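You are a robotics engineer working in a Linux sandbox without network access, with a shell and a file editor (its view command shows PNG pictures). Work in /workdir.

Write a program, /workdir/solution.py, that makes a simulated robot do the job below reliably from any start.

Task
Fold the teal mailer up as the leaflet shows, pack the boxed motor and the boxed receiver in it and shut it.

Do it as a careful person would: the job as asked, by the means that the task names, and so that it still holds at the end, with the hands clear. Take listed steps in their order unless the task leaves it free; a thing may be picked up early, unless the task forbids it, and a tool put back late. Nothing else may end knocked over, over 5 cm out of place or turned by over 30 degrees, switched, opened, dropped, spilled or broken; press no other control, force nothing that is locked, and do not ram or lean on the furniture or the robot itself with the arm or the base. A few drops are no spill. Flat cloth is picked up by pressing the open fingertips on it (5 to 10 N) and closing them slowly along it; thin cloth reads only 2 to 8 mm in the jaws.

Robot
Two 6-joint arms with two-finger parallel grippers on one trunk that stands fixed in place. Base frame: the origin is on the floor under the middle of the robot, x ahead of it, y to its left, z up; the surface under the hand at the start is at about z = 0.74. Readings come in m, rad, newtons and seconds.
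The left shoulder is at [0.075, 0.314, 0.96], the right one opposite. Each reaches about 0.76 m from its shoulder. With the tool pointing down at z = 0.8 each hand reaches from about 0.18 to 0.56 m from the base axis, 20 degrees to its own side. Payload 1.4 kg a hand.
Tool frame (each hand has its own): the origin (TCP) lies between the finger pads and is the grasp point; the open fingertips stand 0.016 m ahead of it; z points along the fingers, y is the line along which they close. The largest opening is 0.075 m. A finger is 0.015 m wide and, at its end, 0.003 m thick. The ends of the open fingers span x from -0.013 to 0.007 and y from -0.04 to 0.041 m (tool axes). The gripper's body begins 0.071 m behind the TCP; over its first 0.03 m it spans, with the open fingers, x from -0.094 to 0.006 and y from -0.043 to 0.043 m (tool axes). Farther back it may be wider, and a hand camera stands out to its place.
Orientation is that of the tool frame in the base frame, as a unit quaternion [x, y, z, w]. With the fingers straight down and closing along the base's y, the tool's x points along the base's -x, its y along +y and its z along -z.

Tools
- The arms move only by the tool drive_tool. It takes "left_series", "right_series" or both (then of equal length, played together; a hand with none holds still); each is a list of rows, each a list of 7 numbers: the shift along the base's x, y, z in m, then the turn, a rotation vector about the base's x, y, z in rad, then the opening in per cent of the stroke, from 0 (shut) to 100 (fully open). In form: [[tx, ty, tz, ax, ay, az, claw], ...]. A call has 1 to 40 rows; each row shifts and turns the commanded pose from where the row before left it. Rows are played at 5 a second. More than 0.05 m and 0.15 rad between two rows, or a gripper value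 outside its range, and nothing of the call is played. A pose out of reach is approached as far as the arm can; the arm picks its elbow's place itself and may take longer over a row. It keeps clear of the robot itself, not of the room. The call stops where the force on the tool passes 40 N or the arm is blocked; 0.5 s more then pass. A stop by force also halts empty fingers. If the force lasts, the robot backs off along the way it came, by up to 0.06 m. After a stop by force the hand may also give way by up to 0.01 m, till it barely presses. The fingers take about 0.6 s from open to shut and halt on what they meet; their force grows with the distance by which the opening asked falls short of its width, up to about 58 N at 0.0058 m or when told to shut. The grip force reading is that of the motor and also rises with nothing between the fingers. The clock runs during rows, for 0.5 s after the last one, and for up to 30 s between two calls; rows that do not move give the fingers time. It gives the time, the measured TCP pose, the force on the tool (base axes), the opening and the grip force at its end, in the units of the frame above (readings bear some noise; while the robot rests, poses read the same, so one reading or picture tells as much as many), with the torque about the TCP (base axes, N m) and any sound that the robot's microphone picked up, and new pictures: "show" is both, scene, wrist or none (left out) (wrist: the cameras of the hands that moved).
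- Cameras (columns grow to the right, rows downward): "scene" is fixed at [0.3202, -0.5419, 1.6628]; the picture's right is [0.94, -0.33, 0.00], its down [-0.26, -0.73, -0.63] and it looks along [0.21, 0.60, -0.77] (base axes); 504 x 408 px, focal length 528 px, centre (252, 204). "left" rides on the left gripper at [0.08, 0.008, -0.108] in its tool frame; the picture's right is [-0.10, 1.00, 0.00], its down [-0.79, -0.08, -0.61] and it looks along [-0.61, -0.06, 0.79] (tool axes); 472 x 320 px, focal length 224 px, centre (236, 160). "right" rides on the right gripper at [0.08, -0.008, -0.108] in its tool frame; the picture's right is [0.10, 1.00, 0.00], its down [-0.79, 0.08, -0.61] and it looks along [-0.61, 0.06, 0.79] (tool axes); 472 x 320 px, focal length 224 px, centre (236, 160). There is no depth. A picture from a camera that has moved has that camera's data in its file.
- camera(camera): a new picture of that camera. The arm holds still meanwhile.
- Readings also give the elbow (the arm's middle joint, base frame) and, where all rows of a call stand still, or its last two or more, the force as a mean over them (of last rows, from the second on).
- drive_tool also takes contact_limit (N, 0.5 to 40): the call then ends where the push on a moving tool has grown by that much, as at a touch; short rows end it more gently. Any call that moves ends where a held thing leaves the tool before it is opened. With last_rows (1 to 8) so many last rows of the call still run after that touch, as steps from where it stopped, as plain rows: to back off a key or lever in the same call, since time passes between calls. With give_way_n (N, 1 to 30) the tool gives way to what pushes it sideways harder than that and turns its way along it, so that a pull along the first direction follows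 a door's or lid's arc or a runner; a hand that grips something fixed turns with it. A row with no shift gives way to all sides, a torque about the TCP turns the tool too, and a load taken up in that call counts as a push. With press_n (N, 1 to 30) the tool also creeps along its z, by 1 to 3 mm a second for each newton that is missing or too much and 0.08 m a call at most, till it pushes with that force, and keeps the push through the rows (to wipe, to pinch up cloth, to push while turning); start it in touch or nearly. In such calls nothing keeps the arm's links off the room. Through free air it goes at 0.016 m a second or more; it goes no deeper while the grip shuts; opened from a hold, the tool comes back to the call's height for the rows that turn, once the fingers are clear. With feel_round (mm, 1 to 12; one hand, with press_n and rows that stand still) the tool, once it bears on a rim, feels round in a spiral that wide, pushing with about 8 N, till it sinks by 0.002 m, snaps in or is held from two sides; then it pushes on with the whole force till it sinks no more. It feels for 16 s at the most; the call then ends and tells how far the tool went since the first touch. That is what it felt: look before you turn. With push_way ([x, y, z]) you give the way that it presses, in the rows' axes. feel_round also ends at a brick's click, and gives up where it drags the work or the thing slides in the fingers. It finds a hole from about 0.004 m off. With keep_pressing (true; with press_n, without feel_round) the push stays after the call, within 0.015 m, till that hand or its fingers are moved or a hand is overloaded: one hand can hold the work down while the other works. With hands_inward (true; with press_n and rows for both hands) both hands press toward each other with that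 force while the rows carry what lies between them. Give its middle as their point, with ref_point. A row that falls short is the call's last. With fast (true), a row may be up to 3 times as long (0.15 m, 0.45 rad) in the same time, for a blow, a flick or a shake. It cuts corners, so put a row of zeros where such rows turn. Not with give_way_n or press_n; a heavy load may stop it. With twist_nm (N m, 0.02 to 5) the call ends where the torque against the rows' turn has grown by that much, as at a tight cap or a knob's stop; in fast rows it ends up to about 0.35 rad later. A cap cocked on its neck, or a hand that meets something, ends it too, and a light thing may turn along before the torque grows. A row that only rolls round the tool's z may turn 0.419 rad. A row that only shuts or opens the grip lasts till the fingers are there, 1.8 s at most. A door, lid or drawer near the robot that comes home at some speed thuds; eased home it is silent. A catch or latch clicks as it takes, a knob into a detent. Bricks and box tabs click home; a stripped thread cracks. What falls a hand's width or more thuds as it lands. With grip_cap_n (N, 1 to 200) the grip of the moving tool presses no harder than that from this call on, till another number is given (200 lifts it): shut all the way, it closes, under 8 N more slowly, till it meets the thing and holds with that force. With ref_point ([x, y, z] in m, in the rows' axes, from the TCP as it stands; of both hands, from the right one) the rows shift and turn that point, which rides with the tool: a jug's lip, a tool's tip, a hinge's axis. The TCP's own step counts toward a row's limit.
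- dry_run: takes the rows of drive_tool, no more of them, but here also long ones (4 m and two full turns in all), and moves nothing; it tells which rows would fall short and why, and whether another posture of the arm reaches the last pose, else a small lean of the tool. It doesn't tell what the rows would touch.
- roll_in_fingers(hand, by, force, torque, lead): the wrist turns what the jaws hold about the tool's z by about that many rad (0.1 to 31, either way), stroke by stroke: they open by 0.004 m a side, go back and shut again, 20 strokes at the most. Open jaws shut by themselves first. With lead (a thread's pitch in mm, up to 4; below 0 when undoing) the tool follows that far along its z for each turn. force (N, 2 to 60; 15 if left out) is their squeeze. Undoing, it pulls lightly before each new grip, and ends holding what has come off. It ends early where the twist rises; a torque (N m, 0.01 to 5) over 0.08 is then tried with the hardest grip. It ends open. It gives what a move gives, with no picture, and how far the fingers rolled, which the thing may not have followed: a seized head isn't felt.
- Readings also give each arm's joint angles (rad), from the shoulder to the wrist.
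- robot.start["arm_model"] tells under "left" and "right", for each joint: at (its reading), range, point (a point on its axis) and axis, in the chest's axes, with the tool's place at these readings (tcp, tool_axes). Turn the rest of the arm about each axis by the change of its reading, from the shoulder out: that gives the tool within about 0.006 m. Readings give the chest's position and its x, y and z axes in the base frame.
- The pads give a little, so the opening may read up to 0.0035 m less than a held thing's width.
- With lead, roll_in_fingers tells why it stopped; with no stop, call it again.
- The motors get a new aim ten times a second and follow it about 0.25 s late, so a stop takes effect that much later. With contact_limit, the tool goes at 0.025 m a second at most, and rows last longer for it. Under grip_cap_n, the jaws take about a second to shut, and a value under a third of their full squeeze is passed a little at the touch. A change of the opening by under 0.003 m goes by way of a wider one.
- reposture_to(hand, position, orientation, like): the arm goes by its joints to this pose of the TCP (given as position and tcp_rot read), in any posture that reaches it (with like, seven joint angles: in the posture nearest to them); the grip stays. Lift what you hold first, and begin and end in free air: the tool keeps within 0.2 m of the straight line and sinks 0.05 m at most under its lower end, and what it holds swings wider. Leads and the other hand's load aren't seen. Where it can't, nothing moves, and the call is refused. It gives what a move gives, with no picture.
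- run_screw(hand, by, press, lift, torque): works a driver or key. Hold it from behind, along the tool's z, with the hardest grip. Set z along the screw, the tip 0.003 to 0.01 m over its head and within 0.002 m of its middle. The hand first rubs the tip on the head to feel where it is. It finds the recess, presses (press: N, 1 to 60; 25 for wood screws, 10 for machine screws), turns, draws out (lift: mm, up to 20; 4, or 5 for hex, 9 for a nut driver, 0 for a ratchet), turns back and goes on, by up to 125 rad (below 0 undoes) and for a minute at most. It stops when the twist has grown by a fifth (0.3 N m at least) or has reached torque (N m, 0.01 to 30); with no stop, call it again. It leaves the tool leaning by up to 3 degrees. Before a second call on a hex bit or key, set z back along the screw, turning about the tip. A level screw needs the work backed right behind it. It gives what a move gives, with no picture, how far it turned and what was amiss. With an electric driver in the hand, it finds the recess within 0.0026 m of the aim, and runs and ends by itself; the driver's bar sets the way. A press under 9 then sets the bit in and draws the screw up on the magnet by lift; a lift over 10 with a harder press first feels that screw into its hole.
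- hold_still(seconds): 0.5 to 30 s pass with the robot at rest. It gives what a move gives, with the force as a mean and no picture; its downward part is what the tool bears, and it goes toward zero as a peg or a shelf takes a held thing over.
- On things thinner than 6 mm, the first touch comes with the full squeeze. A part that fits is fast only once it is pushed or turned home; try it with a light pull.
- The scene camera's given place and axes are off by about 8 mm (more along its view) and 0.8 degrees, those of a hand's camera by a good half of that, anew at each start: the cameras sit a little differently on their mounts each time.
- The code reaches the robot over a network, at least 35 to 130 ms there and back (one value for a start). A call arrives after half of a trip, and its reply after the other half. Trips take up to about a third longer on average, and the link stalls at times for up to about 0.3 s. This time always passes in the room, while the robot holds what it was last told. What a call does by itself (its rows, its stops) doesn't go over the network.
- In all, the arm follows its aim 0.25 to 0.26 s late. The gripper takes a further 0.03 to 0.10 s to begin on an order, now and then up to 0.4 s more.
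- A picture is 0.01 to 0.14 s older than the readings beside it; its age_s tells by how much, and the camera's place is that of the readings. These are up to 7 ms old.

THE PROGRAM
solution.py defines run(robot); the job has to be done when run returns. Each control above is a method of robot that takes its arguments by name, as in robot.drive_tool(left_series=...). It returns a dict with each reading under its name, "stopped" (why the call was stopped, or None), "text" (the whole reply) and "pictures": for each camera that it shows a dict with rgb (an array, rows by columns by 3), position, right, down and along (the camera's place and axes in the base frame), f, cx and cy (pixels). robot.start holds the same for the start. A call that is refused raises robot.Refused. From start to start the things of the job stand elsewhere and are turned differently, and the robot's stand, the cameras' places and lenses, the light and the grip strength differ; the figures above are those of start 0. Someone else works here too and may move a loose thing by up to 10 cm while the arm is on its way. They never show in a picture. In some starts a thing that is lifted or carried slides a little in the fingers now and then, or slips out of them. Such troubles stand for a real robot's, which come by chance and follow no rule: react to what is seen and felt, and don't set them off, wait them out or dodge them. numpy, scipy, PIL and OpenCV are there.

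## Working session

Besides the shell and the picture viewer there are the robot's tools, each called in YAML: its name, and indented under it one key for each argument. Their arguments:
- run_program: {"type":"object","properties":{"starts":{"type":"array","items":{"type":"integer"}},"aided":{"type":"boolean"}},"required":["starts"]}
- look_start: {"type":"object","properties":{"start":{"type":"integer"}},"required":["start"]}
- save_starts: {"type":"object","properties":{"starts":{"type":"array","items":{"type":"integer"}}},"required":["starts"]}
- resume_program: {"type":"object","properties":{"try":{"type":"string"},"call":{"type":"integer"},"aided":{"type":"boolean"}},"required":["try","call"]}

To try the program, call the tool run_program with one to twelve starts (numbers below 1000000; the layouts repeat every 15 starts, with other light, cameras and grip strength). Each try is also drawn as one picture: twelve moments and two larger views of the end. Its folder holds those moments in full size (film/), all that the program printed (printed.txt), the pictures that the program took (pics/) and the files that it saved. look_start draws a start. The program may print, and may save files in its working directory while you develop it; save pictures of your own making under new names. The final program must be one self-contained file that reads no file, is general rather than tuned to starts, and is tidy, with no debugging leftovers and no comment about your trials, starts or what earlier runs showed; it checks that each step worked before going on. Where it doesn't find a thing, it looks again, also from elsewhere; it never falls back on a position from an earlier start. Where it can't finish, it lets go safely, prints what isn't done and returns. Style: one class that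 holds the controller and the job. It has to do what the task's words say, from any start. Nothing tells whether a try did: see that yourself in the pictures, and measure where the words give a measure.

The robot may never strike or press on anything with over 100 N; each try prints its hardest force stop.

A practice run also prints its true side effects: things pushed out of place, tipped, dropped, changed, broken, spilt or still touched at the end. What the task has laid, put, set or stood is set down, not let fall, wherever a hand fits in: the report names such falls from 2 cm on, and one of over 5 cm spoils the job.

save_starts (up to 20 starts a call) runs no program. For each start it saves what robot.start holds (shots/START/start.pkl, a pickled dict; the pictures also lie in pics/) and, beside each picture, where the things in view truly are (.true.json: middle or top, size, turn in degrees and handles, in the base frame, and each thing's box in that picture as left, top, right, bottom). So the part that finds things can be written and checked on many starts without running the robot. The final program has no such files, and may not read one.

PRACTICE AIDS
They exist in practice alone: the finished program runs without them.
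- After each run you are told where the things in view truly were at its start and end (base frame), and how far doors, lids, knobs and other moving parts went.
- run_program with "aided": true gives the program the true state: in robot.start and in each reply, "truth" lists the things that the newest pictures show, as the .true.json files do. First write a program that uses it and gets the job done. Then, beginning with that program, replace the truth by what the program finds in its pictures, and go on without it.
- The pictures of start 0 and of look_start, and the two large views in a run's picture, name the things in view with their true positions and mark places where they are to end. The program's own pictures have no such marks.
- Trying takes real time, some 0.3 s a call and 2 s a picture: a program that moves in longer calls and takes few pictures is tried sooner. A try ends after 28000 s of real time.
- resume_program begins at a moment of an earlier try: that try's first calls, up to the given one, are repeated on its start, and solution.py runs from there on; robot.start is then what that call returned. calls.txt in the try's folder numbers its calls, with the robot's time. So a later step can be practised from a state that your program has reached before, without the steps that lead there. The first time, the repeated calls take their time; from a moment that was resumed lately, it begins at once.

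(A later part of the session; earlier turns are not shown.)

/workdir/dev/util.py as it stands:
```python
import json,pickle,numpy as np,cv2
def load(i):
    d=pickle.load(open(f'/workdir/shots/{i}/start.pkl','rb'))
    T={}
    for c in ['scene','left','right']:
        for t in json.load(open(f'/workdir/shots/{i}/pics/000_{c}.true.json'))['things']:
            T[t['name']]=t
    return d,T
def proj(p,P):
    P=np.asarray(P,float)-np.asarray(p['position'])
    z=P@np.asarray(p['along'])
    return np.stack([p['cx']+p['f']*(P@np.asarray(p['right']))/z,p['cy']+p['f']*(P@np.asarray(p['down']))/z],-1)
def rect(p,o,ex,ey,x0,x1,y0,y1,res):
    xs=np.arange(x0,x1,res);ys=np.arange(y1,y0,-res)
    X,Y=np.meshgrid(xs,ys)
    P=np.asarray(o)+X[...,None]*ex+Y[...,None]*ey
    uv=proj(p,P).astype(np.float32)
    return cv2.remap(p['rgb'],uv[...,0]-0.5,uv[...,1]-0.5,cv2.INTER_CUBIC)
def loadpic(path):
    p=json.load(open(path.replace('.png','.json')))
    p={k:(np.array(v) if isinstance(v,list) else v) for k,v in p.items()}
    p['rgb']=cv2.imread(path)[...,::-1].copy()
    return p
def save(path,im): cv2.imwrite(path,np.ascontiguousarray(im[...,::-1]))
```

View /workdir/pics/rect.png

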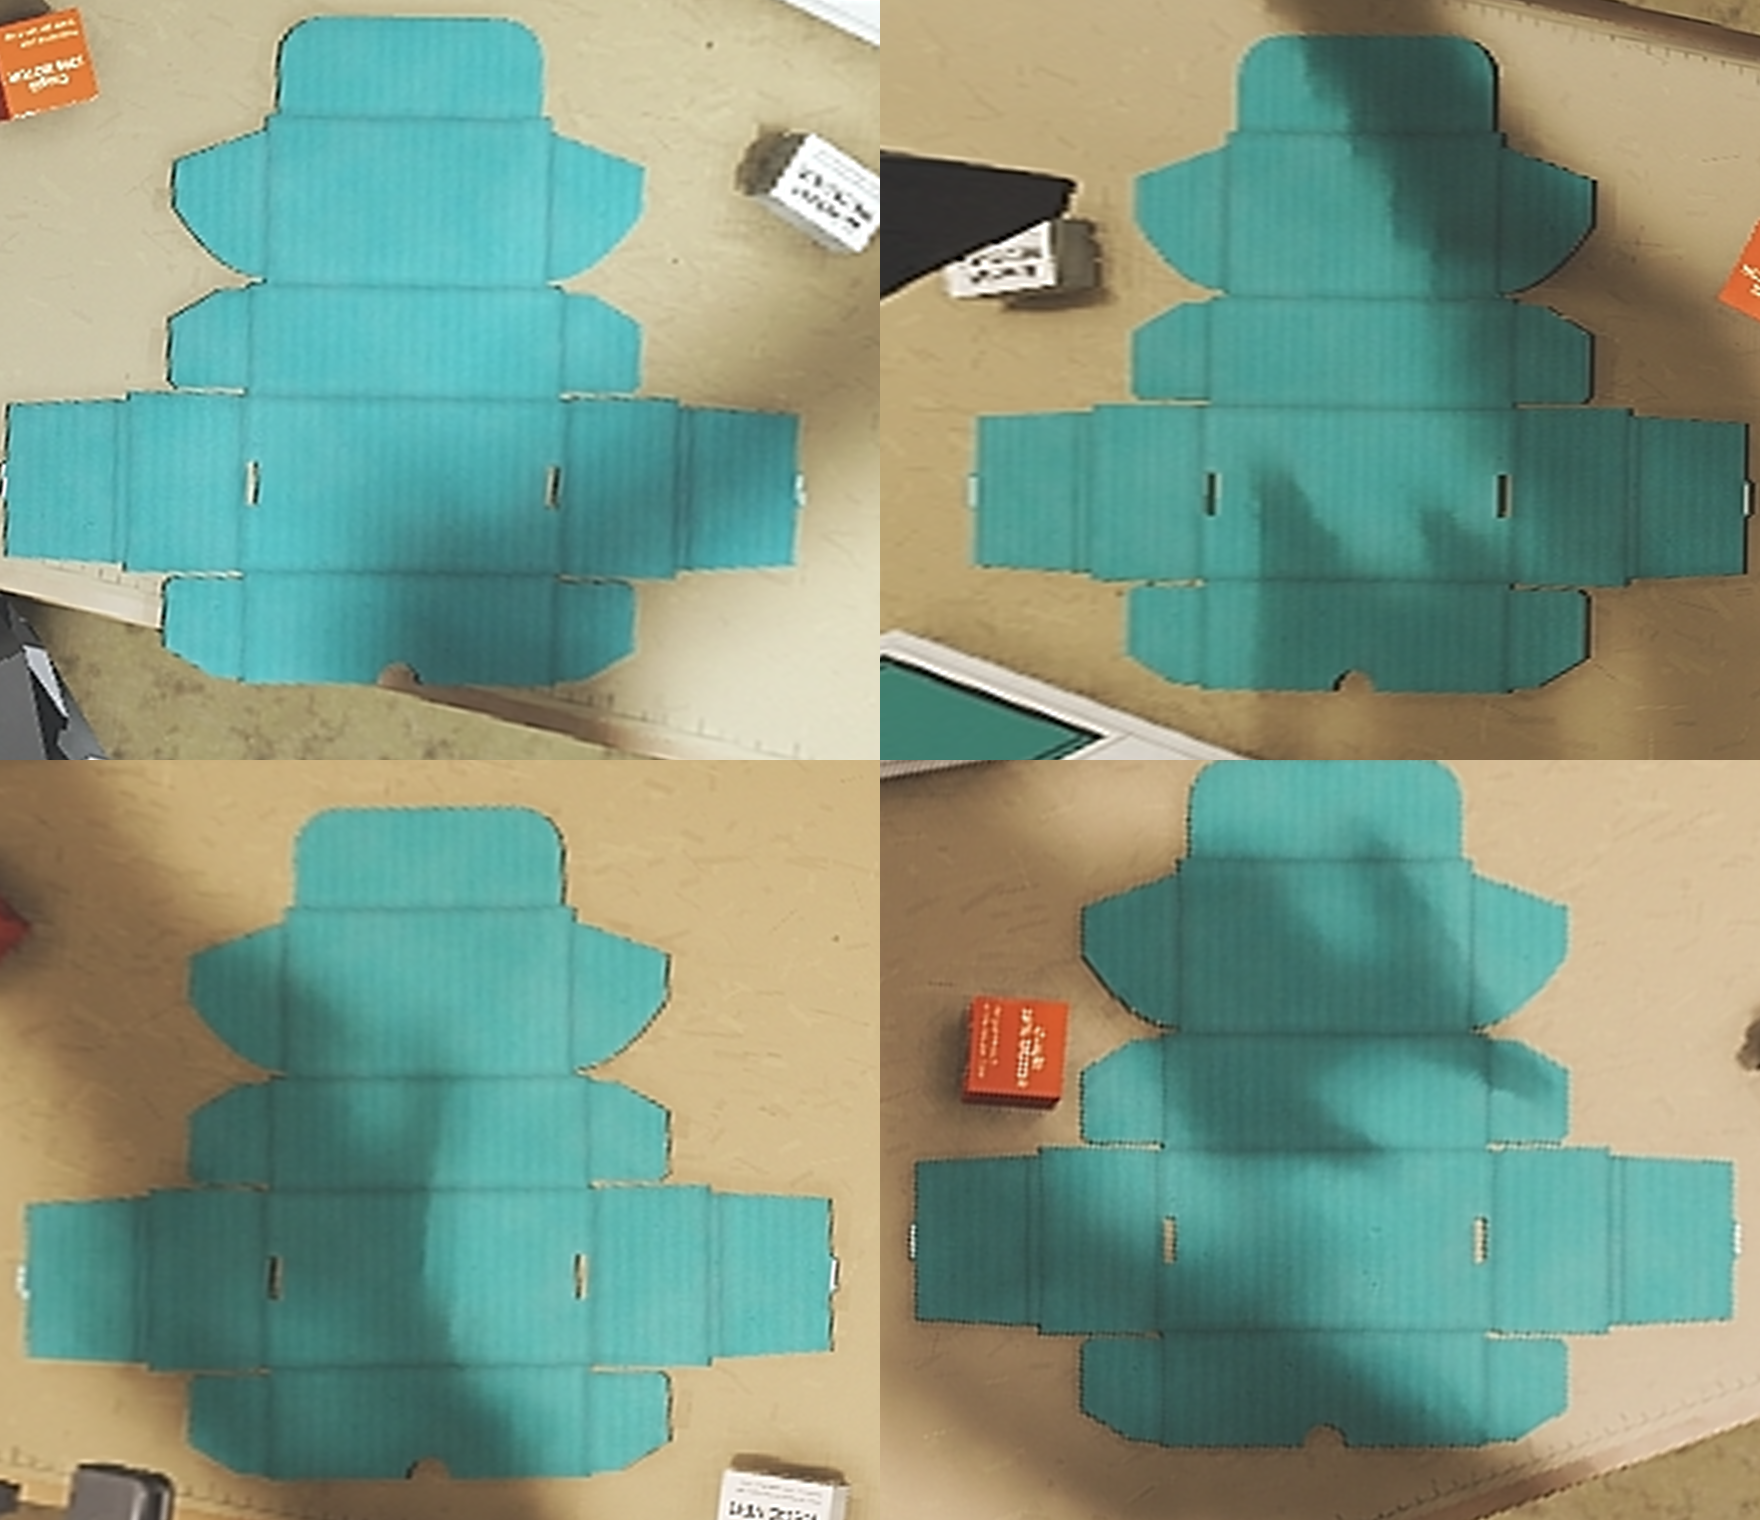

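View /workdir/pics/leaf.png

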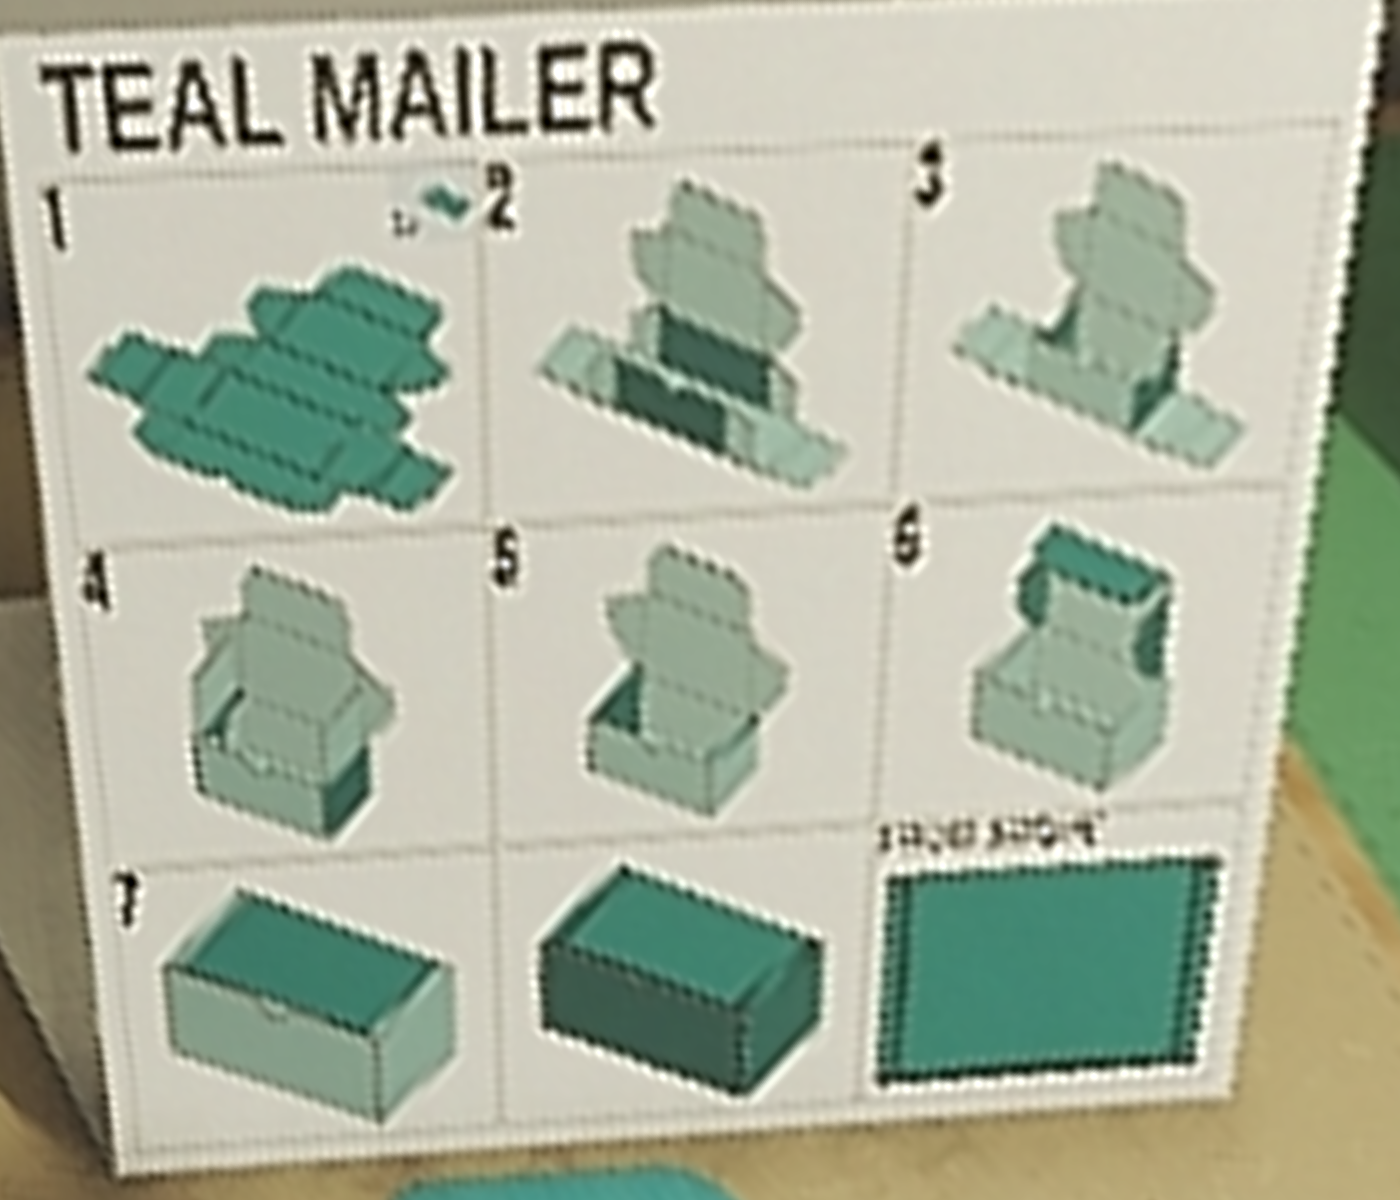

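```bash
cd /workdir/dev; cat > kin.py <<'E'
import numpy as np
from scipy.spatial.transform import Rotation as Rot
J=[0,1,3,4,5,6]
def rot(axis,a):
    x,y,z=axis;K=np.array([[0,-z,y],[z,0,-x],[-y,x,0]])
    return np.eye(3)+np.sin(a)*K+(1-np.cos(a))*K@K
class Arm:
    def __init__(s,m,chest=(0,0,.96)):
        s.at=np.array(m['at'])[J];s.rng=np.array(m['range'])[J]
        s.pt=np.array(m['point'])[J]+chest;s.ax=np.array(m['axis'])[J];s.ax/=np.linalg.norm(s.ax,axis=1)[:,None]
        s.tcp=np.array(m['tcp'])+chest;s.R0=Rot.from_matrix(np.array(m['tool_axes']).T).as_matrix()
    def fk(s,q,full=False):
        R=np.eye(3);t=np.zeros(3);P=[];A=[]
        for i in range(6):
            P.append(R@s.pt[i]+t);A.append(R@s.ax[i])
            Ri=rot(s.ax[i],q[i]-s.at[i]);t=t+R@(s.pt[i]-Ri@s.pt[i]);R=R@Ri
        if full: return R@s.tcp+t,R@s.R0,np.array(P),np.array(A)
        return R@s.tcp+t,R@s.R0
    def ik(s,p,R,q0,it=60):
        q=np.array(q0,float)
        for _ in range(it):
            pp,RR,P,A=s.fk(q,True)
            e=np.r_[p-pp,.2*Rot.from_matrix(R@RR.T).as_rotvec()]
            if np.linalg.norm(e)<1e-5:break
            Jm=np.vstack([np.cross(A,pp-P).T,.2*A.T])
            dq=np.linalg.solve(Jm.T@Jm+1e-5*np.eye(6),Jm.T@e)
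            q=np.clip(q+dq*min(1,.4/np.abs(dq).max()),s.rng[:,0],s.rng[:,1])
        return q,np.linalg.norm(e)
E
python3 -c "
from util import *;from kin import *
np.set_printoptions(precision=4,suppress=True)
d,T=load(0)
for h in ['left','right']:
    a=Arm(d['arm_model'][h]);print(a.rng.T)
    p,R,P,A=a.fk([0,0,np.pi/2,0,np.pi/2,0],True);print(p,R,P,A,sep='\n')
d1,_=load(5)
a=Arm(d['arm_model']['right']);print(a.fk(np.array(d1['right_joint angles'])[J]),d1['right_position'])
from PIL import Image
im=Image.open('../shots/13/pics/000_scene.png').crop((200,40,420,230)).resize((880,760),Image.LANCZOS)
im2=Image.open('../shots/6/pics/000_scene.png').crop((260,20,480,210)).resize((880,760),Image.LANCZOS)
im3=Image.open('../shots/13/pics/000_right.png').resize((880,597),Image.LANCZOS)
im4=Image.open('../shots/12/pics/000_scene.png').crop((200,60,420,230)).resize((880,680),Image.LANCZOS)
M=Image.new('RGB',(1760,1400));M.paste(im,(0,0));M.paste(im2,(880,0));M.paste(im3,(0,760));M.paste(im4,(880,760));M.point(lambda v:255*(v/255)**.6).save('../pics/a.png')
"
```

```text
[[-2.5831 -1.5359  0.0349 -1.5359  0.0349 -2.0595]
 [ 3.0194  2.0595  3.0543  1.5359  3.1067  2.0595]]
[0.5653 0.3001 1.24  ]
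[[-0.0001 -0.0001  1.    ]
 [-0.      1.      0.0001]
 [-1.     -0.     -0.0001]]
[[0.06   0.3    0.9191]
 [0.08   0.3    0.96  ]
 [0.08   0.3    1.224 ]
 [0.325  0.3    1.284 ]
 [0.399  0.3    1.3235]
 [0.4343 0.3    1.284 ]]
[[ 0.      0.     -1.    ]
 [-0.0001  1.      0.    ]
 [-0.0001  1.      0.    ]
 [-0.0001  1.      0.    ]
 [ 0.0001 -0.0001  1.    ]
 [-1.     -0.0001  0.0001]]
[[-2.5831 -1.5359  0.0349 -1.5359  0.0349 -2.0595]
 [ 3.0194  2.0595  3.0543  1.5359  3.1067  2.0595]]
[ 0.5653 -0.3     1.24  ]
[[-0.0001  0.0001  1.    ]
 [-0.0001  1.     -0.0001]
 [-1.     -0.0001 -0.0001]]
[[ 0.06   -0.3     0.9191]
 [ 0.0799 -0.3     0.96  ]
 [ 0.08   -0.3     1.224 ]
 [ 0.325  -0.2999  1.284 ]
 [ 0.3991 -0.3     1.3235]
 [ 0.4343 -0.3     1.284 ]]
[[ 0.      0.      1.    ]
 [ 0.      1.      0.    ]
 [ 0.      1.      0.    ]
 [ 0.      1.      0.    ]
 [-0.0002  0.     -1.    ]
 [ 1.     -0.0001 -0.0001]]
(array([ 0.258 , -0.0857,  1.0019]), array([[-1.    , -0.0051, -0.0016],
       [-0.0051,  0.9999,  0.0102],
       [ 0.0016,  0.0102, -0.9999]])) [0.2575, -0.0859, 1.0019]
```

View /workdir/pics/a.png

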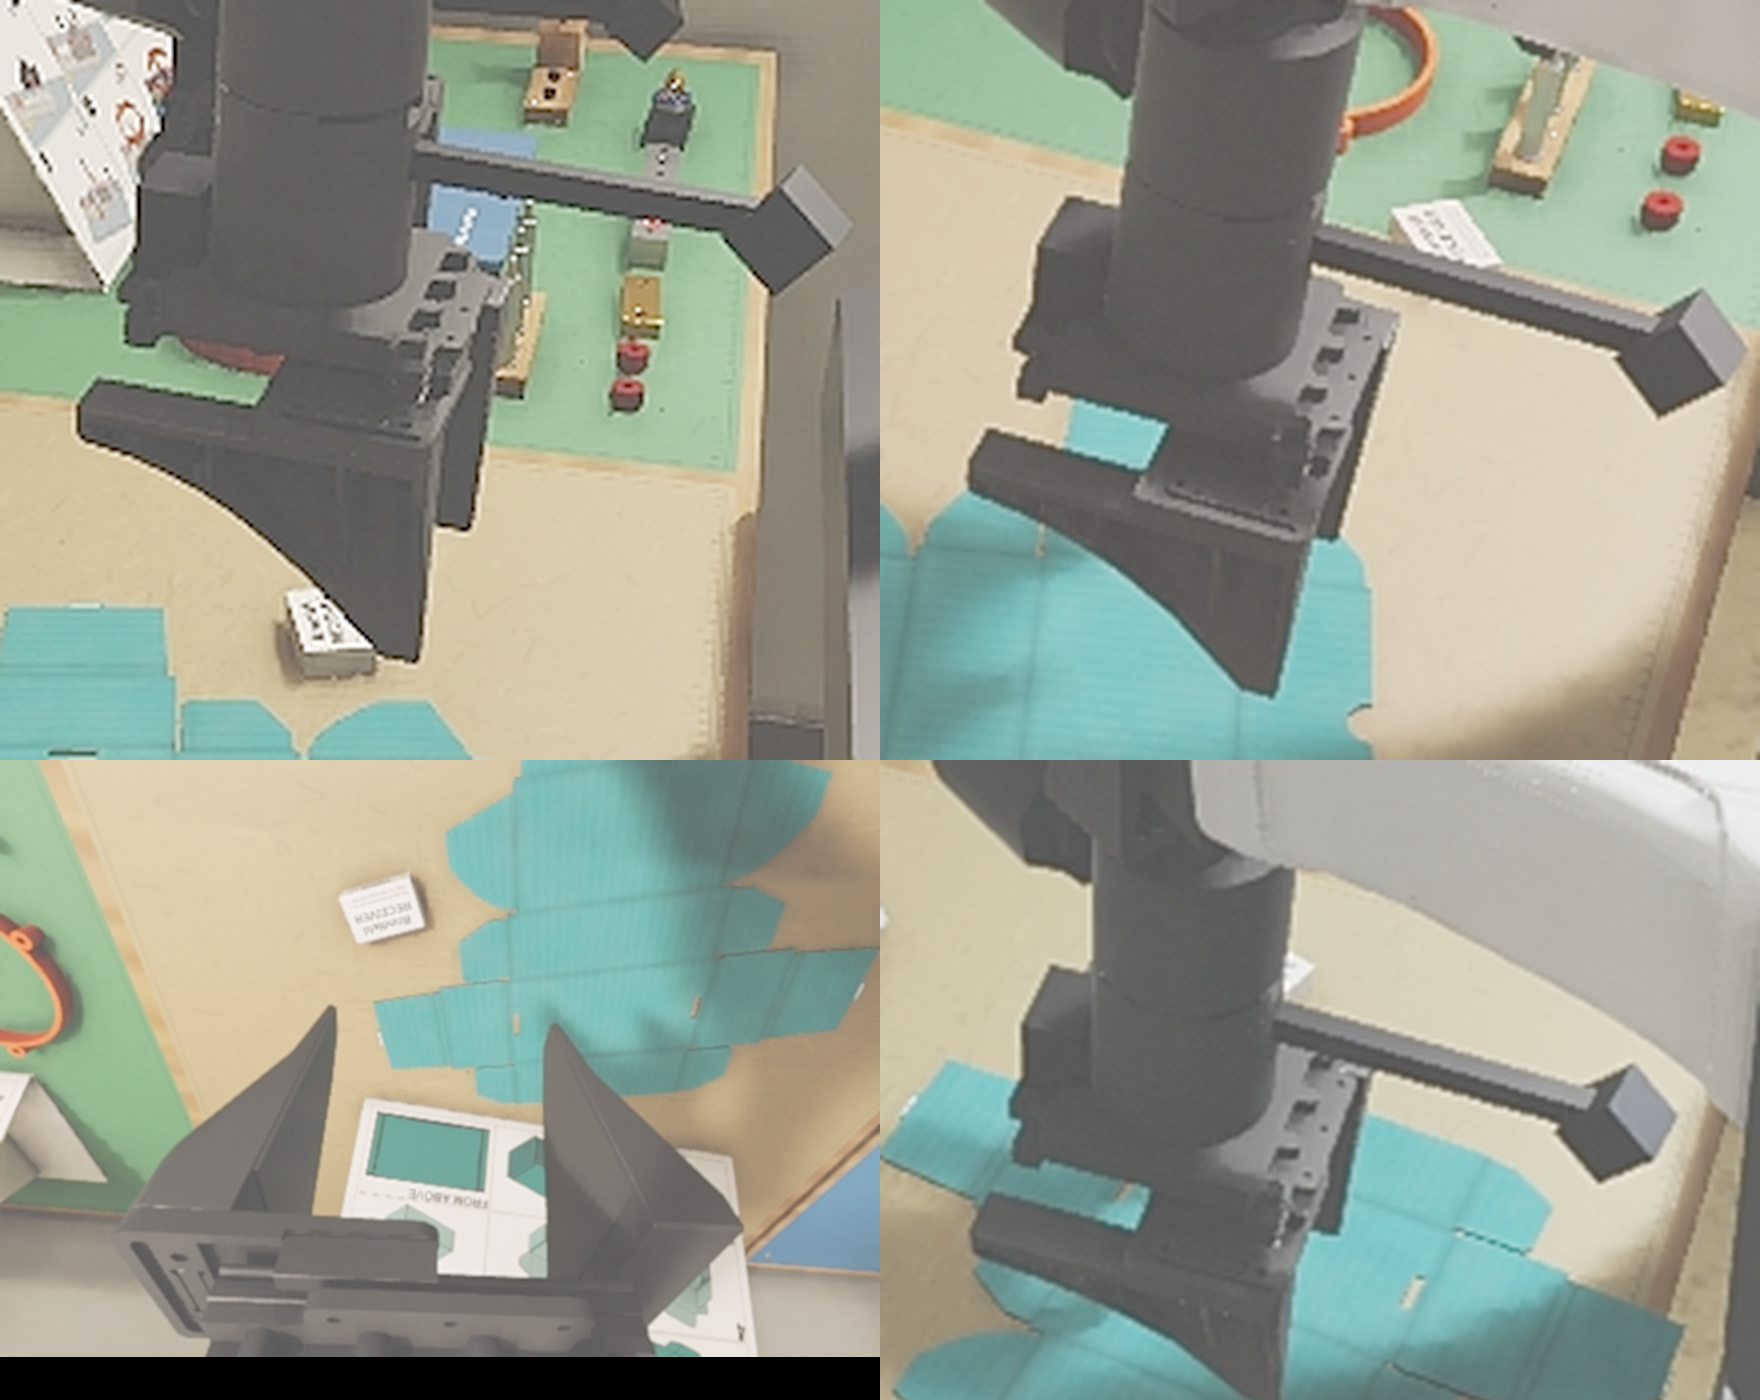

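```bash
cd /workdir/dev; cat > lib0.py <<'E'
import numpy as np, pickle, time
from scipy.spatial.transform import Rotation as Rot
np.set_printoptions(precision=4,suppress=True,linewidth=170)
def tool(z,x):
    z=np.array(z,float);z/=np.linalg.norm(z);x=np.array(x,float);x-=z*(x@z);x/=np.linalg.norm(x)
    return np.c_[x,np.cross(z,x),z]
def down(yaw=0):
    a=np.radians(yaw);return tool([0,0,-1],[-np.cos(a),-np.sin(a),0])
class B:
    def __init__(s,robot):
        s.r=robot;s.o=robot.start;s.cmd={};s.g={}
        for h in ('left','right'):
            s.cmd[h]=s.pose(h);s.g[h]=float(np.clip(s.o[h+'_gripper_width']/.075*100,0,100))
    def pose(s,h): return np.array(s.o[h+'_position']),Rot.from_quat(s.o[h+'_tcp_rot']).as_matrix()
    def rep(s,tag,hs):
        for h in hs:
            p,R=s.pose(h);c,Rc=s.cmd[h]
            print(f"{tag} t={s.o['time_s']} {h} p={p} err={(p-c)*1000} rerr={np.degrees(Rot.from_matrix(R@Rc.T).as_rotvec()).round(1)} F={s.o[h+'_force']} w={s.o[h+'_gripper_width']} stop={s.o['stopped']}")
    def go(s,tag='',v=.03,w=.12,n=None,hold=0,**kw):
        tg={h:kw.pop(h) for h in ('left','right') if h in kw}
        N=1;D={}
        for h,t in tg.items():
            p=s.cmd[h][0] if t[0] is None else np.array(t[0],float);R=s.cmd[h][1] if t[1] is None else t[1]
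            g=s.g[h] if len(t)<3 else t[2]
            d=p-s.cmd[h][0];rv=Rot.from_matrix(R@s.cmd[h][1].T).as_rotvec();D[h]=(d,rv,g,p,R)
            N=max(N,int(np.ceil(np.linalg.norm(d)/v)),int(np.ceil(np.linalg.norm(rv)/w)))
        N=n or N
        a={h+'_series':[[*map(float,d/N),*map(float,rv/N),g]]*N+[[0]*6+[g]]*hold for h,(d,rv,g,p,R) in D.items()}
        s.o=s.r.drive_tool(**a,**kw)
        for h,(d,rv,g,p,R) in D.items(): s.cmd[h]=(p,R);s.g[h]=g
        s.rep(tag,tg)
        return s.o
E
cat > e1.py <<'E'
def run(robot):
    b=B(robot)
    t0=time.time()
    o=b.go('away',left=([.3,.35,.98],down(0)),right=([.3,-.35,.98],down(0)),show='scene')
    print(o['text']);print(o.keys());print(o.get('truth'))
    for i in range(3): b.go('zero',right=(None,None))
    b.go('over',right=([.50,-.034,.90],down(0)),show='wrist')
    b.go('zero',right=(None,None))
    b.go('over',right=([.45,-.034,.90],tool([-.5,0,-1],[-1,0,0])@np.eye(3)),show='wrist')
    b.go('over',right=([.45,-.034,.86],down(60)),show='wrist')
    b.go('over',right=([.45,-.034,.86],down(90)),show='both')
    b.go('over',right=([.45,-.034,.86],down(90),0),hold=4,show='both')
    b.go('face',right=([.40,-.06,.90],tool([0,1,-1],[0,-1,-1]),100),left=([.40,.06,.90],tool([0,-1,-1],[0,1,-1]),100),show='both')
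    print(b.o['text'])
    b.go('face',right=([.40,-.03,.90],tool([0,1,-1],[0,-1,-1]),0),left=([.40,.03,.90],tool([0,-1,-1],[0,1,-1]),0),show='both')
    print(b.o['text'])
    b.go('face',right=([.40,-.01,.90],None),left=([.40,.01,.90],None),v=.005,show='both')
    print(b.o['text'])
    print(time.time()-t0)
E
cat lib0.py e1.py > ../solution.py
```

```text
(no output)
```

run_program:
  starts: [3]
  aided: true

```text
start 3: the program ran to its end; ended at 21 s after 13 calls; force stops 0; side effects: none; picture: runs/003_start3/film.png
truly, at the start (base frame, m): teal mailer middle [0.452, -0.034, 0.741], turned -96.0 degrees; boxed motor middle [0.39, 0.242, 0.75], turned 45.0 degrees; teal mailer inside top [0.456, -0.034, 0.743], turned -96.0 degrees; boxed receiver middle [0.404, -0.3, 0.748], turned 23.0 degrees; teal mailer right front ear middle [0.371, -0.125, 0.741], turned to -0.0 degrees (shut 90.0, open 0.0); teal mailer right inner wall middle [0.434, -0.208, 0.741], turned to -0.0 degrees (shut 90.0, open 0.0); teal mailer right wall top middle [0.437, -0.177, 0.741], turned to -0.0 degrees (shut 90.0, open 0.0); teal mailer right outer wall middle [0.441, -0.145, 0.741], turned to -0.0 degrees (shut 90.0, open 0.0); teal mailer left front ear middle [0.39, 0.072, 0.741], turned to -0.0 degrees (shut 90.0, open 0.0); teal mailer front wall middle [0.379, -0.026, 0.741], turned to 0.0 degrees (shut 90.0, open 0.0); teal mailer right back ear middle [0.513, -0.139, 0.741], turned to 0.0 degrees (shut 90.0, open 0.0); teal mailer left outer wall middle [0.462, 0.078, 0.741], turned to -0.0 degrees (shut 90.0, open 0.0); teal mailer left wall top middle [0.466, 0.11, 0.741], turned to -0.0 degrees (shut 90.0, open 0.0); teal mailer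 left inner wall middle [0.469, 0.14, 0.741], turned to -0.0 degrees (shut 90.0, open 0.0); teal mailer back wall middle [0.524, -0.041, 0.741], turned to -0.0 degrees (shut 90.0, open 0.0); teal mailer right lid wing middle [0.586, -0.14, 0.741], turned to 0.0 degrees (shut 90.0, open 0.0)
truly, at the end (base frame, m): teal mailer middle [0.452, -0.034, 0.741], turned -96.0 degrees; boxed motor middle [0.39, 0.242, 0.75], turned 45.0 degrees; teal mailer inside top [0.456, -0.034, 0.743], turned -96.0 degrees; boxed receiver middle [0.404, -0.3, 0.748], turned 23.0 degrees; teal mailer left front ear middle [0.39, 0.072, 0.741], turned to -0.0 degrees (shut 90.0, open 0.0); teal mailer front wall middle [0.379, -0.026, 0.741], turned to 0.0 degrees (shut 90.0, open 0.0); teal mailer right front ear middle [0.371, -0.125, 0.741], turned to -0.0 degrees (shut 90.0, open 0.0); teal mailer left outer wall middle [0.462, 0.078, 0.741], turned to -0.0 degrees (shut 90.0, open 0.0); teal mailer right outer wall middle [0.441, -0.145, 0.741], turned to -0.0 degrees (shut 90.0, open 0.0); teal mailer left wall top middle [0.466, 0.11, 0.741], turned to -0.0 degrees (shut 90.0, open 0.0); teal mailer right wall top middle [0.437, -0.177, 0.741], turned to -0.0 degrees (shut 90.0, open 0.0); teal mailer back wall middle [0.524, -0.041, 0.741], turned to -0.0 degrees (shut 90.0, open 0.0); teal mailer right back ear middle [0.513, -0.139, 0.741], turned to 0.0 degrees (shut 90.0, open 0.0); teal mailer left back ear middle [0.532, 0.058, 0.741], turned to 0.0 degrees (shut 90.0, open 0.0); teal mailer left inner wall middle [0.469, 0.14, 0.741], turned to -0.0 degrees (shut 90.0, open 0.0); teal mailer right inner wall middle [0.434, -0.208, 0.741], turned to -0.0 degrees (shut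 90.0, open 0.0)
truly, parts that move: teal mailer right front ear turns from 90 (shut) to 0 (open) degrees: -0 at the start, -0 to -0 on the way, -0 at the end; teal mailer right inner wall turns from 90 (shut) to 0 (open) degrees: -0 at the start, -0 to -0 on the way, -0 at the end; teal mailer right wall top turns from 90 (shut) to 0 (open) degrees: -0 at the start, -0 to -0 on the way, -0 at the end; teal mailer right outer wall turns from 90 (shut) to 0 (open) degrees: -0 at the start, -0 to -0 on the way, -0 at the end; teal mailer left front ear turns from 90 (shut) to 0 (open) degrees: -0 at the start, -0 to -0 on the way, -0 at the end; teal mailer front wall turns from 90 (shut) to 0 (open) degrees: 0 at the start, 0 to 0 on the way, 0 at the end; teal mailer right back ear turns from 90 (shut) to 0 (open) degrees: 0 at the start, 0 to 0 on the way, 0 at the end; teal mailer left outer wall turns from 90 (shut) to 0 (open) degrees: -0 at the start, -0 to -0 on the way, -0 at the end
]
right_elbow: [0.1705, -0.2872, 1.2096]
left joints allow a turn about the tool's z of: [1.047, -3.142]
right joints allow a turn about the tool's z of: [3.491, -0.698]
chest position: [-0.0001, 0.0, 0.9599]
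chest axes: [[1.0, 0.0, 0.0], [0.0, 1.0, 0.0], [0.0, 0.0, 1.0]]
face t=19.7 left p=[0.3986 0.0337 0.9021] err=[-1.4  3.7  2.1] rerr=[-0.3  0.2  0. ] F=[-2.6, 2.0, -0.8] w=0.0 stop=None
face t=19.7 right p=[ 0.408  -0.0937  0.9117] err=[  8.  -63.7  11.7] rerr=[26.4  0.8  0.1] F=[1.7, -1.1, -1.6] w=0.0001 stop=None
time_s: 19.7
left_position: [0.3986, 0.0337, 0.9021]
left_tcp_rot: [0.652, 0.653, -0.273, 0.271]
left_force: [-2.6, 2.0, -0.8]
left_ft_torque: [0.0, 0.04, -0.03]
left_gripper_width: 0.0
left_grip_force: 44.7
left_joint angles: [0.485, 0.37, 0.0, 1.798, 0.534, 0.89, -0.927]
left_elbow: [0.1614, 0.2448, 1.2033]
right_position: [0.408, -0.0937, 0.9117]
right_tcp_rot: [-0.573, 0.576, 0.417, 0.408]
right_force: [1.7, -1.1, -1.6]
right_ft_torque: [0.06, 0.03, 0.03]
right_gripper_width: 0.0001
right_grip_force: 45.1
right_joint angles: [0.178, 0.347, 0.0, 2.032, 0.302, 0.365, -1.07]
right_elbow: [0.1668, -0.2818, 1.2065]
left joints allow a turn about the tool's z of: [1.047, -3.142]
right joints allow a turn about the tool's z of: [3.316, -0.873]
chest position: [-0.0001, 0.0, 0.9599]
chest axes: [[1.0, 0.0, 0.0], [0.0, 1.0, 0.0], [0.0, 0.0, 1.0]]
face t=21.1 left p=[0.398  0.0138 0.9019] err=[-2.   3.8  1.9] rerr=[-0.4  0.3 -0. ] F=[-2.4, 1.8, 0.3] w=0.0 stop=None
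face t=21.1 right p=[ 0.4077 -0.074   0.9144] err=[  7.7 -64.   14.4] rerr=[26.3  0.6  0.2] F=[1.9, -1.2, 0.3] w=0.0001 stop=None
time_s: 21.1
left_position: [0.398, 0.0138, 0.9019]
left_tcp_rot: [0.652, 0.653, -0.275, 0.271]
left_force: [-2.4, 1.8, 0.3]
left_ft_torque: [-0.01, 0.03, -0.07]
left_gripper_width: 0.0
left_grip_force: 44.3
left_joint angles: [0.531, 0.4, 0.0, 1.763, 0.51, 0.908, -0.874]
left_elbow: [0.1652, 0.2392, 1.2021]
right_position: [0.4077, -0.074, 0.9144]
right_tcp_rot: [-0.574, 0.575, 0.416, 0.408]
right_force: [1.9, -1.2, 0.3]
right_ft_torque: [0.05, 0.05, 0.01]
right_gripper_width: 0.0001
right_grip_force: 45.3
right_joint angles: [0.232, 0.339, 0.0, 2.051, 0.175, 0.391, -0.946]
right_elbow: [0.1646, -0.2747, 1.208]
left joints allow a turn about the tool's z of: [1.047, -2.967]
right joints allow a turn about the tool's z of: [3.142, -1.047]
chest position: [-0.0001, 0.0, 0.9599]
chest axes: [[1.0, 0.0, 0.0], [0.0, 1.0, 0.0], [0.0, 0.0, 1.0]]
31.700722455978394
```

```bash
cd /workdir/runs/003_start3; ls . pics film; cut -c1-400 printed.txt | head -75; cat calls.txt | cut -c1-150
```

```text
.:
calls.txt
film
film.png
pics
printed.txt
solution.py

film:
00_0s.png
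01_3s.png
02_3s.png
03_8s.png
04_13s.png
05_15s.png
06_15s.png
07_19s.png
08_20s.png
09_21s.png
10_21s.png
11_21s.png

pics:
000_left.json
000_left.png
000_right.json
000_right.png
000_scene.json
000_scene.png
001_scene.json
001_scene.png
005_right.json
005_right.png
008_right.json
008_right.png
009_right.json
009_right.png
010_right.json
010_right.png
010_scene.json
010_scene.png
011_right.json
011_right.png
011_scene.json
011_scene.png
012_left.json
012_left.png
012_right.json
012_right.png
012_scene.json
012_scene.png
013_left.json
013_left.png
013_right.json
013_right.png
013_scene.json
013_scene.png
014_left.json
014_left.png
014_right.json
014_right.png
014_scene.json
014_scene.png
away t=2.6 left p=[0.2973 0.3505 0.9792] err=[-2.7  0.5 -0.8] rerr=[0.6 0.  0.1] F=[-2.1, 0.7, -1.0] w=0.0753 stop=None
away t=2.6 right p=[ 0.3029 -0.349   0.9771] err=[ 2.9  1.  -2.9] rerr=[0.2 0.6 0. ] F=[0.5, 0.8, -0.6] w=0.075 stop=None
time_s: 2.6
left_position: [0.2973, 0.3505, 0.9792]
left_tcp_rot: [-0.001, 1.0, 0.005, 0.0]
left_force: [-2.1, 0.7, -1.0]
left_ft_torque: [0.03, 0.02, 0.03]
left_gripper_width: 0.0753
left_grip_force: 0.0
left_joint angles: [-0.171, 0.049, 0.0, 1.778, 1.312, 1.581, -0.169]
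left_elbow: [0.093, 0.3047, 1.2225]
right_position: [0.3029, -0.349, 0.9771]
right_tcp_rot: [0.0, 1.0, 0.002, -0.005]
right_force: [0.5, 0.8, -0.6]
right_ft_torque: [-0.03, -0.06, -0.06]
right_gripper_width: 0.075
right_grip_force: 0.0
right_joint angles: [-0.171, 0.08, 0.0, 1.756, 1.316, 1.569, -0.171]
right_elbow: [0.1008, -0.3076, 1.2232]
left joints allow a turn about the tool's z of: [1.92, -2.269]
right joints allow a turn about the tool's z of: [2.269, -1.92]
chest position: [-0.0001, 0.0, 0.9599]
chest axes: [[1.0, 0.0, 0.0], [0.0, 1.0, 0.0], [0.0, 0.0, 1.0]]
dict_keys(['stopped', 'text', 'time_s', 'left_position', 'left_tcp_rot', 'left_force', 'left_ft_torque', 'left_gripper_width', 'left_grip_force', 'left_joint angles', 'left_elbow', 'right_position', 'right_tcp_rot', 'right_force', 'right_ft_torque', 'right_gripper_width', 'right_grip_force', 'right_joint angles', 'right_elbow', "left joints allow a turn about the tool's z of", "right joints allow 
[{'name': 'teal mailer', 'centre': [0.452, -0.034, 0.741], 'size': [0.166, 0.089, 0.003], 'yaw': -96.0, 'tilt': 0, 'foot_top_z': [0.74, 0.743]}, {'name': 'boxed motor', 'centre': [0.39, 0.242, 0.75], 'size': [0.046, 0.046, 0.02], 'yaw': 45.0, 'tilt': 0, 'foot_top_z': [0.74, 0.76]}, {'name': 'teal mailer inside', 'top': [0.456, -0.034, 0.743], 'size': [0.122, 0.062], 'yaw': -96.0}, {'name': 'boxed 
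zero t=3.4 right p=[ 0.3029 -0.3491  0.9771] err=[ 2.9  0.9 -2.9] rerr=[ 0.2  0.6 -0.1] F=[1.0, -0.2, -0.9] w=0.075 stop=None
zero t=4.1 right p=[ 0.3029 -0.3492  0.9771] err=[ 2.9  0.8 -2.9] rerr=[ 0.2  0.6 -0.1] F=[1.3, 0.2, -0.8] w=0.075 stop=None
zero t=4.9 right p=[ 0.3029 -0.3492  0.9772] err=[ 2.9  0.8 -2.8] rerr=[ 0.2  0.6 -0.1] F=[-0.2, 1.2, -0.1] w=0.075 stop=None
over t=7.6 right p=[ 0.4707 -0.0923  0.9144] err=[-29.3 -58.3  14.4] rerr=[ 1.7 -2.7  0.2] F=[-7.4, -2.8, -3.0] w=0.075 stop=None
zero t=8.4 right p=[ 0.4718 -0.0917  0.9161] err=[-28.2 -57.7  16.1] rerr=[ 1.8 -3.2  0.2] F=[-7.0, -4.2, -3.7] w=0.075 stop=None
over t=9.1 right p=[ 0.473  -0.0914  0.9168] err=[ 23.  -57.4  16.8] rerr=[  2.  -30.   -0.5] F=[0.5, -0.2, -1.0] w=0.075 stop=None
over t=11.7 right p=[ 0.4564 -0.0975  0.8711] err=[  6.4 -63.5  11.1] rerr=[ 22.1 -12.2  -0.4] F=[4.1, 3.0, -0.7] w=0.075 stop=None
over t=13.2 right p=[ 0.456  -0.098   0.8776] err=[  6.  -64.   17.6] rerr=[26.1 -0.1 -0.3] F=[-5.3, -1.2, -1.1] w=0.075 stop=None
over t=15.2 right p=[ 0.456  -0.0969  0.8781] err=[  6.  -62.9  18.1] rerr=[26.1 -0.   0. ] F=[-3.7, -1.4, 0.2] w=0.0002 stop=None
face t=18.8 left p=[0.3988 0.0653 0.9016] err=[-1.2  5.3  1.6] rerr=[0.6 0.4 1. ] F=[-4.1, 2.3, 0.0] w=0.0753 stop=None
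face t=18.8 right p=[ 0.4071 -0.1229  0.9128] err=[  7.1 -62.9  12.8] rerr=[25.5  0.5  0.1] F=[4.7, -1.8, -0.3] w=0.0746 stop=None
time_s: 18.8
left_position: [0.3988, 0.0653, 0.9016]
left_tcp_rot: [0.648, 0.661, -0.267, 0.267]
left_force: [-4.1, 2.3, 0.0]
left_ft_torque: [0.06, 0.05, 0.05]
left_gripper_width: 0.0753
left_grip_force: 0.0
left_joint angles: [0.415, 0.333, 0.0, 1.841, 0.583, 0.88, -0.995]
left_elbow: [0.1544, 0.2565, 1.2079]
right_position: [0.4071, -0.1229, 0.9128]
right_tcp_rot: [-0.577, 0.578, 0.411, 0.405]
right_force: [4.7, -1.8, -0.3]
right_ft_torque: [-0.07, 0.02, -0.02]
right_gripper_width: 0.0746
right_grip_force: 0.1
right_joint angles: [0.101, 0.36, 0.0, 1.972, 0.553, 0.354, -1.29]
right_elbow: [0.1705, -0.2872, 1.2096]
left joints allow a turn about the tool's z of: [1.047, -3.142]
right joints allow a turn about the tool's z of: [3.491, -0.698]
chest position: [-0.0001, 0.0, 0.9599]
chest axes: [[1.0, 0.0, 0.0], [0.0, 1.0, 0.0], [0.0, 0.0, 1.0]]
face t=19.7 left p=[0.3986 0.0337 0.9021] err=[-1.4  3.7  2.1] rerr=[-0.3  0.2  0. ] F=[-2.6, 2.0, -0.8] w=0.0 stop=None
face t=19.7 right p=[ 0.408  -0.0937  0.9117] err=[  8.  -63.7  11.7] rerr=[26.4  0.8  0.1] F=[1.7, -1.1, -1.6] w=0.0001 stop=None
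time_s: 19.7
left_position: [0.3986, 0.0337, 0.9021]
left_tcp_rot: [0.652, 0.653, -0.273, 0.271]
left_force: [-2.6, 2.0, -0.8]
left_ft_torque: [0.0, 0.04, -0.03]
left_gripper_width: 0.0
left_grip_force: 44.7
left_joint angles: [0.485, 0.37, 0.0, 1.798, 0.534, 0.89, -0.927]
left_elbow: [0.1614, 0.2448, 1.2033]
right_position: [0.408, -0.0937, 0.9117]
right_tcp_rot: [-0.573, 0.576, 0.417, 0.408]
right_force: [1.7, -1.1, -1.6]
right_ft_torque: [0.06, 0.03, 0.03]
right_gripper_width: 0.0001
right_grip_force: 45.1
right_joint angles: [0.178, 0.347, 0.0, 2.032, 0.302, 0.365, -1.07]
1 2.6 s drive_tool
2 3.4 s drive_tool
3 4.1 s drive_tool
4 4.9 s drive_tool
5 7.6 s drive_tool
6 8.4 s drive_tool
7 9.1 s drive_tool
8 11.7 s drive_tool
9 13.2 s drive_tool
10 15.2 s drive_tool
11 18.8 s drive_tool
12 19.7 s drive_tool
13 21.1 s drive_tool
```

```bash
cd /workdir/dev; grep -n "teal mailer" ../runs/003_start3/printed.txt | head -1 | python3 -c "
import sys,ast
l=sys.stdin.read().split(':',1)[1]
for t in ast.literal_eval(l):
    if 'teal' in t['name']: print(t)
" | cut -c1-330
python3 -c "
from util import *;from kin import *;from lib0 import *
d,T=load(0);a=Arm(d['arm_model']['right'])
for z in (.76,.82,.88,.95):
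  print('z',z)
  for tilt in (0,15,30,45,60):
    ok=[]
    for r in np.arange(.05,.8,.01):
        t=np.radians(tilt)
        q,e=a.ik(np.array([.06+r,-.3,z]),tool([np.sin(t),0,-np.cos(t)],[-np.cos(t),0,-np.sin(t)]),[0,.5,1.4,1,1.57,0])
        if e<1e-3: ok.append(r)
    print('  tilt',tilt,round(min(ok),2),round(max(ok),2))
from PIL import Image
M=Image.new('RGB',(1888,1280))
for i,n in enumerate(['010_right','013_left','012_right','014_right']):
    M.paste(Image.open(f'../runs/003_start3/pics/{n}.png').resize((944,640),Image.LANCZOS).point(lambda v:255*(v/255)**.7),((i%2)*944,(i//2)*640))
M.save('../pics/a.png')
"
```

```text
{'name': 'teal mailer', 'centre': [0.452, -0.034, 0.741], 'size': [0.166, 0.089, 0.003], 'yaw': -96.0, 'tilt': 0, 'foot_top_z': [0.74, 0.743]}
{'name': 'teal mailer inside', 'top': [0.456, -0.034, 0.743], 'size': [0.122, 0.062], 'yaw': -96.0}
{'name': 'teal mailer right inner wall', 'centre': [0.434, -0.208, 0.741], 'handles': [[0.432, -0.228, 0.741]], 'moves': 'turns', 'axis': [-1.0, 0.1, 0.0], 'pivot': [0.437, -0.18, 0.741], 'now': -0.0, 'shut_open': [90.0, 0.0]}
{'name': 'teal mailer right wall top', 'centre': [0.437, -0.177, 0.741], 'moves': 'turns', 'axis': [-1.0, 0.1, 0.0], 'pivot': [0.438, -0.173, 0.741], 'now': -0.0, 'shut_open': [90.0, 0.0]}
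{'name': 'teal mailer right front ear', 'centre': [0.371, -0.125, 0.741], 'handles': [[0.373, -0.139, 0.741]], 'moves': 'turns', 'axis': [-1.0, 0.1, 0.0], 'pivot': [0.37, -0.106, 0.741], 'now': -0.0, 'shut_open': [90.0, 0.0]}
{'name': 'teal mailer right outer wall', 'centre': [0.441, -0.145, 0.741], 'moves': 'turns', 'axis': [-1.0, 0.1, 0.0], 'pivot': [0.443, -0.116, 0.741], 'now': -0.0, 'shut_open': [90.0, 0.0]}
{'name': 'teal mailer left inner wall', 'centre': [0.469, 0.14, 0.741], 'handles': [[0.471, 0.161, 0.741]], 'moves': 'turns', 'axis': [1.0, -0.1, 0.0], 'pivot': [0.466, 0.113, 0.741], 'now': -0.0, 'shut_open': [90.0, 0.0]}
z 0.76
  tilt 0 0.06 0.49
  tilt 15 0.12 0.55
  tilt 30 0.19 0.61
  tilt 45 0.25 0.67
  tilt 60 0.32 0.72
z 0.82
  tilt 0 0.05 0.48
  tilt 15 0.05 0.54
  tilt 30 0.08 0.61
  tilt 45 0.22 0.67
  tilt 60 0.29 0.72
z 0.88
  tilt 0 0.05 0.46
  tilt 15 0.05 0.53
  tilt 30 0.05 0.59
  tilt 45 0.13 0.66
  tilt 60 0.24 0.71
z 0.95
  tilt 0 0.05 0.41
  tilt 15 0.05 0.5
  tilt 30 0.05 0.57
  tilt 45 0.07 0.63
  tilt 60 0.16 0.7
```

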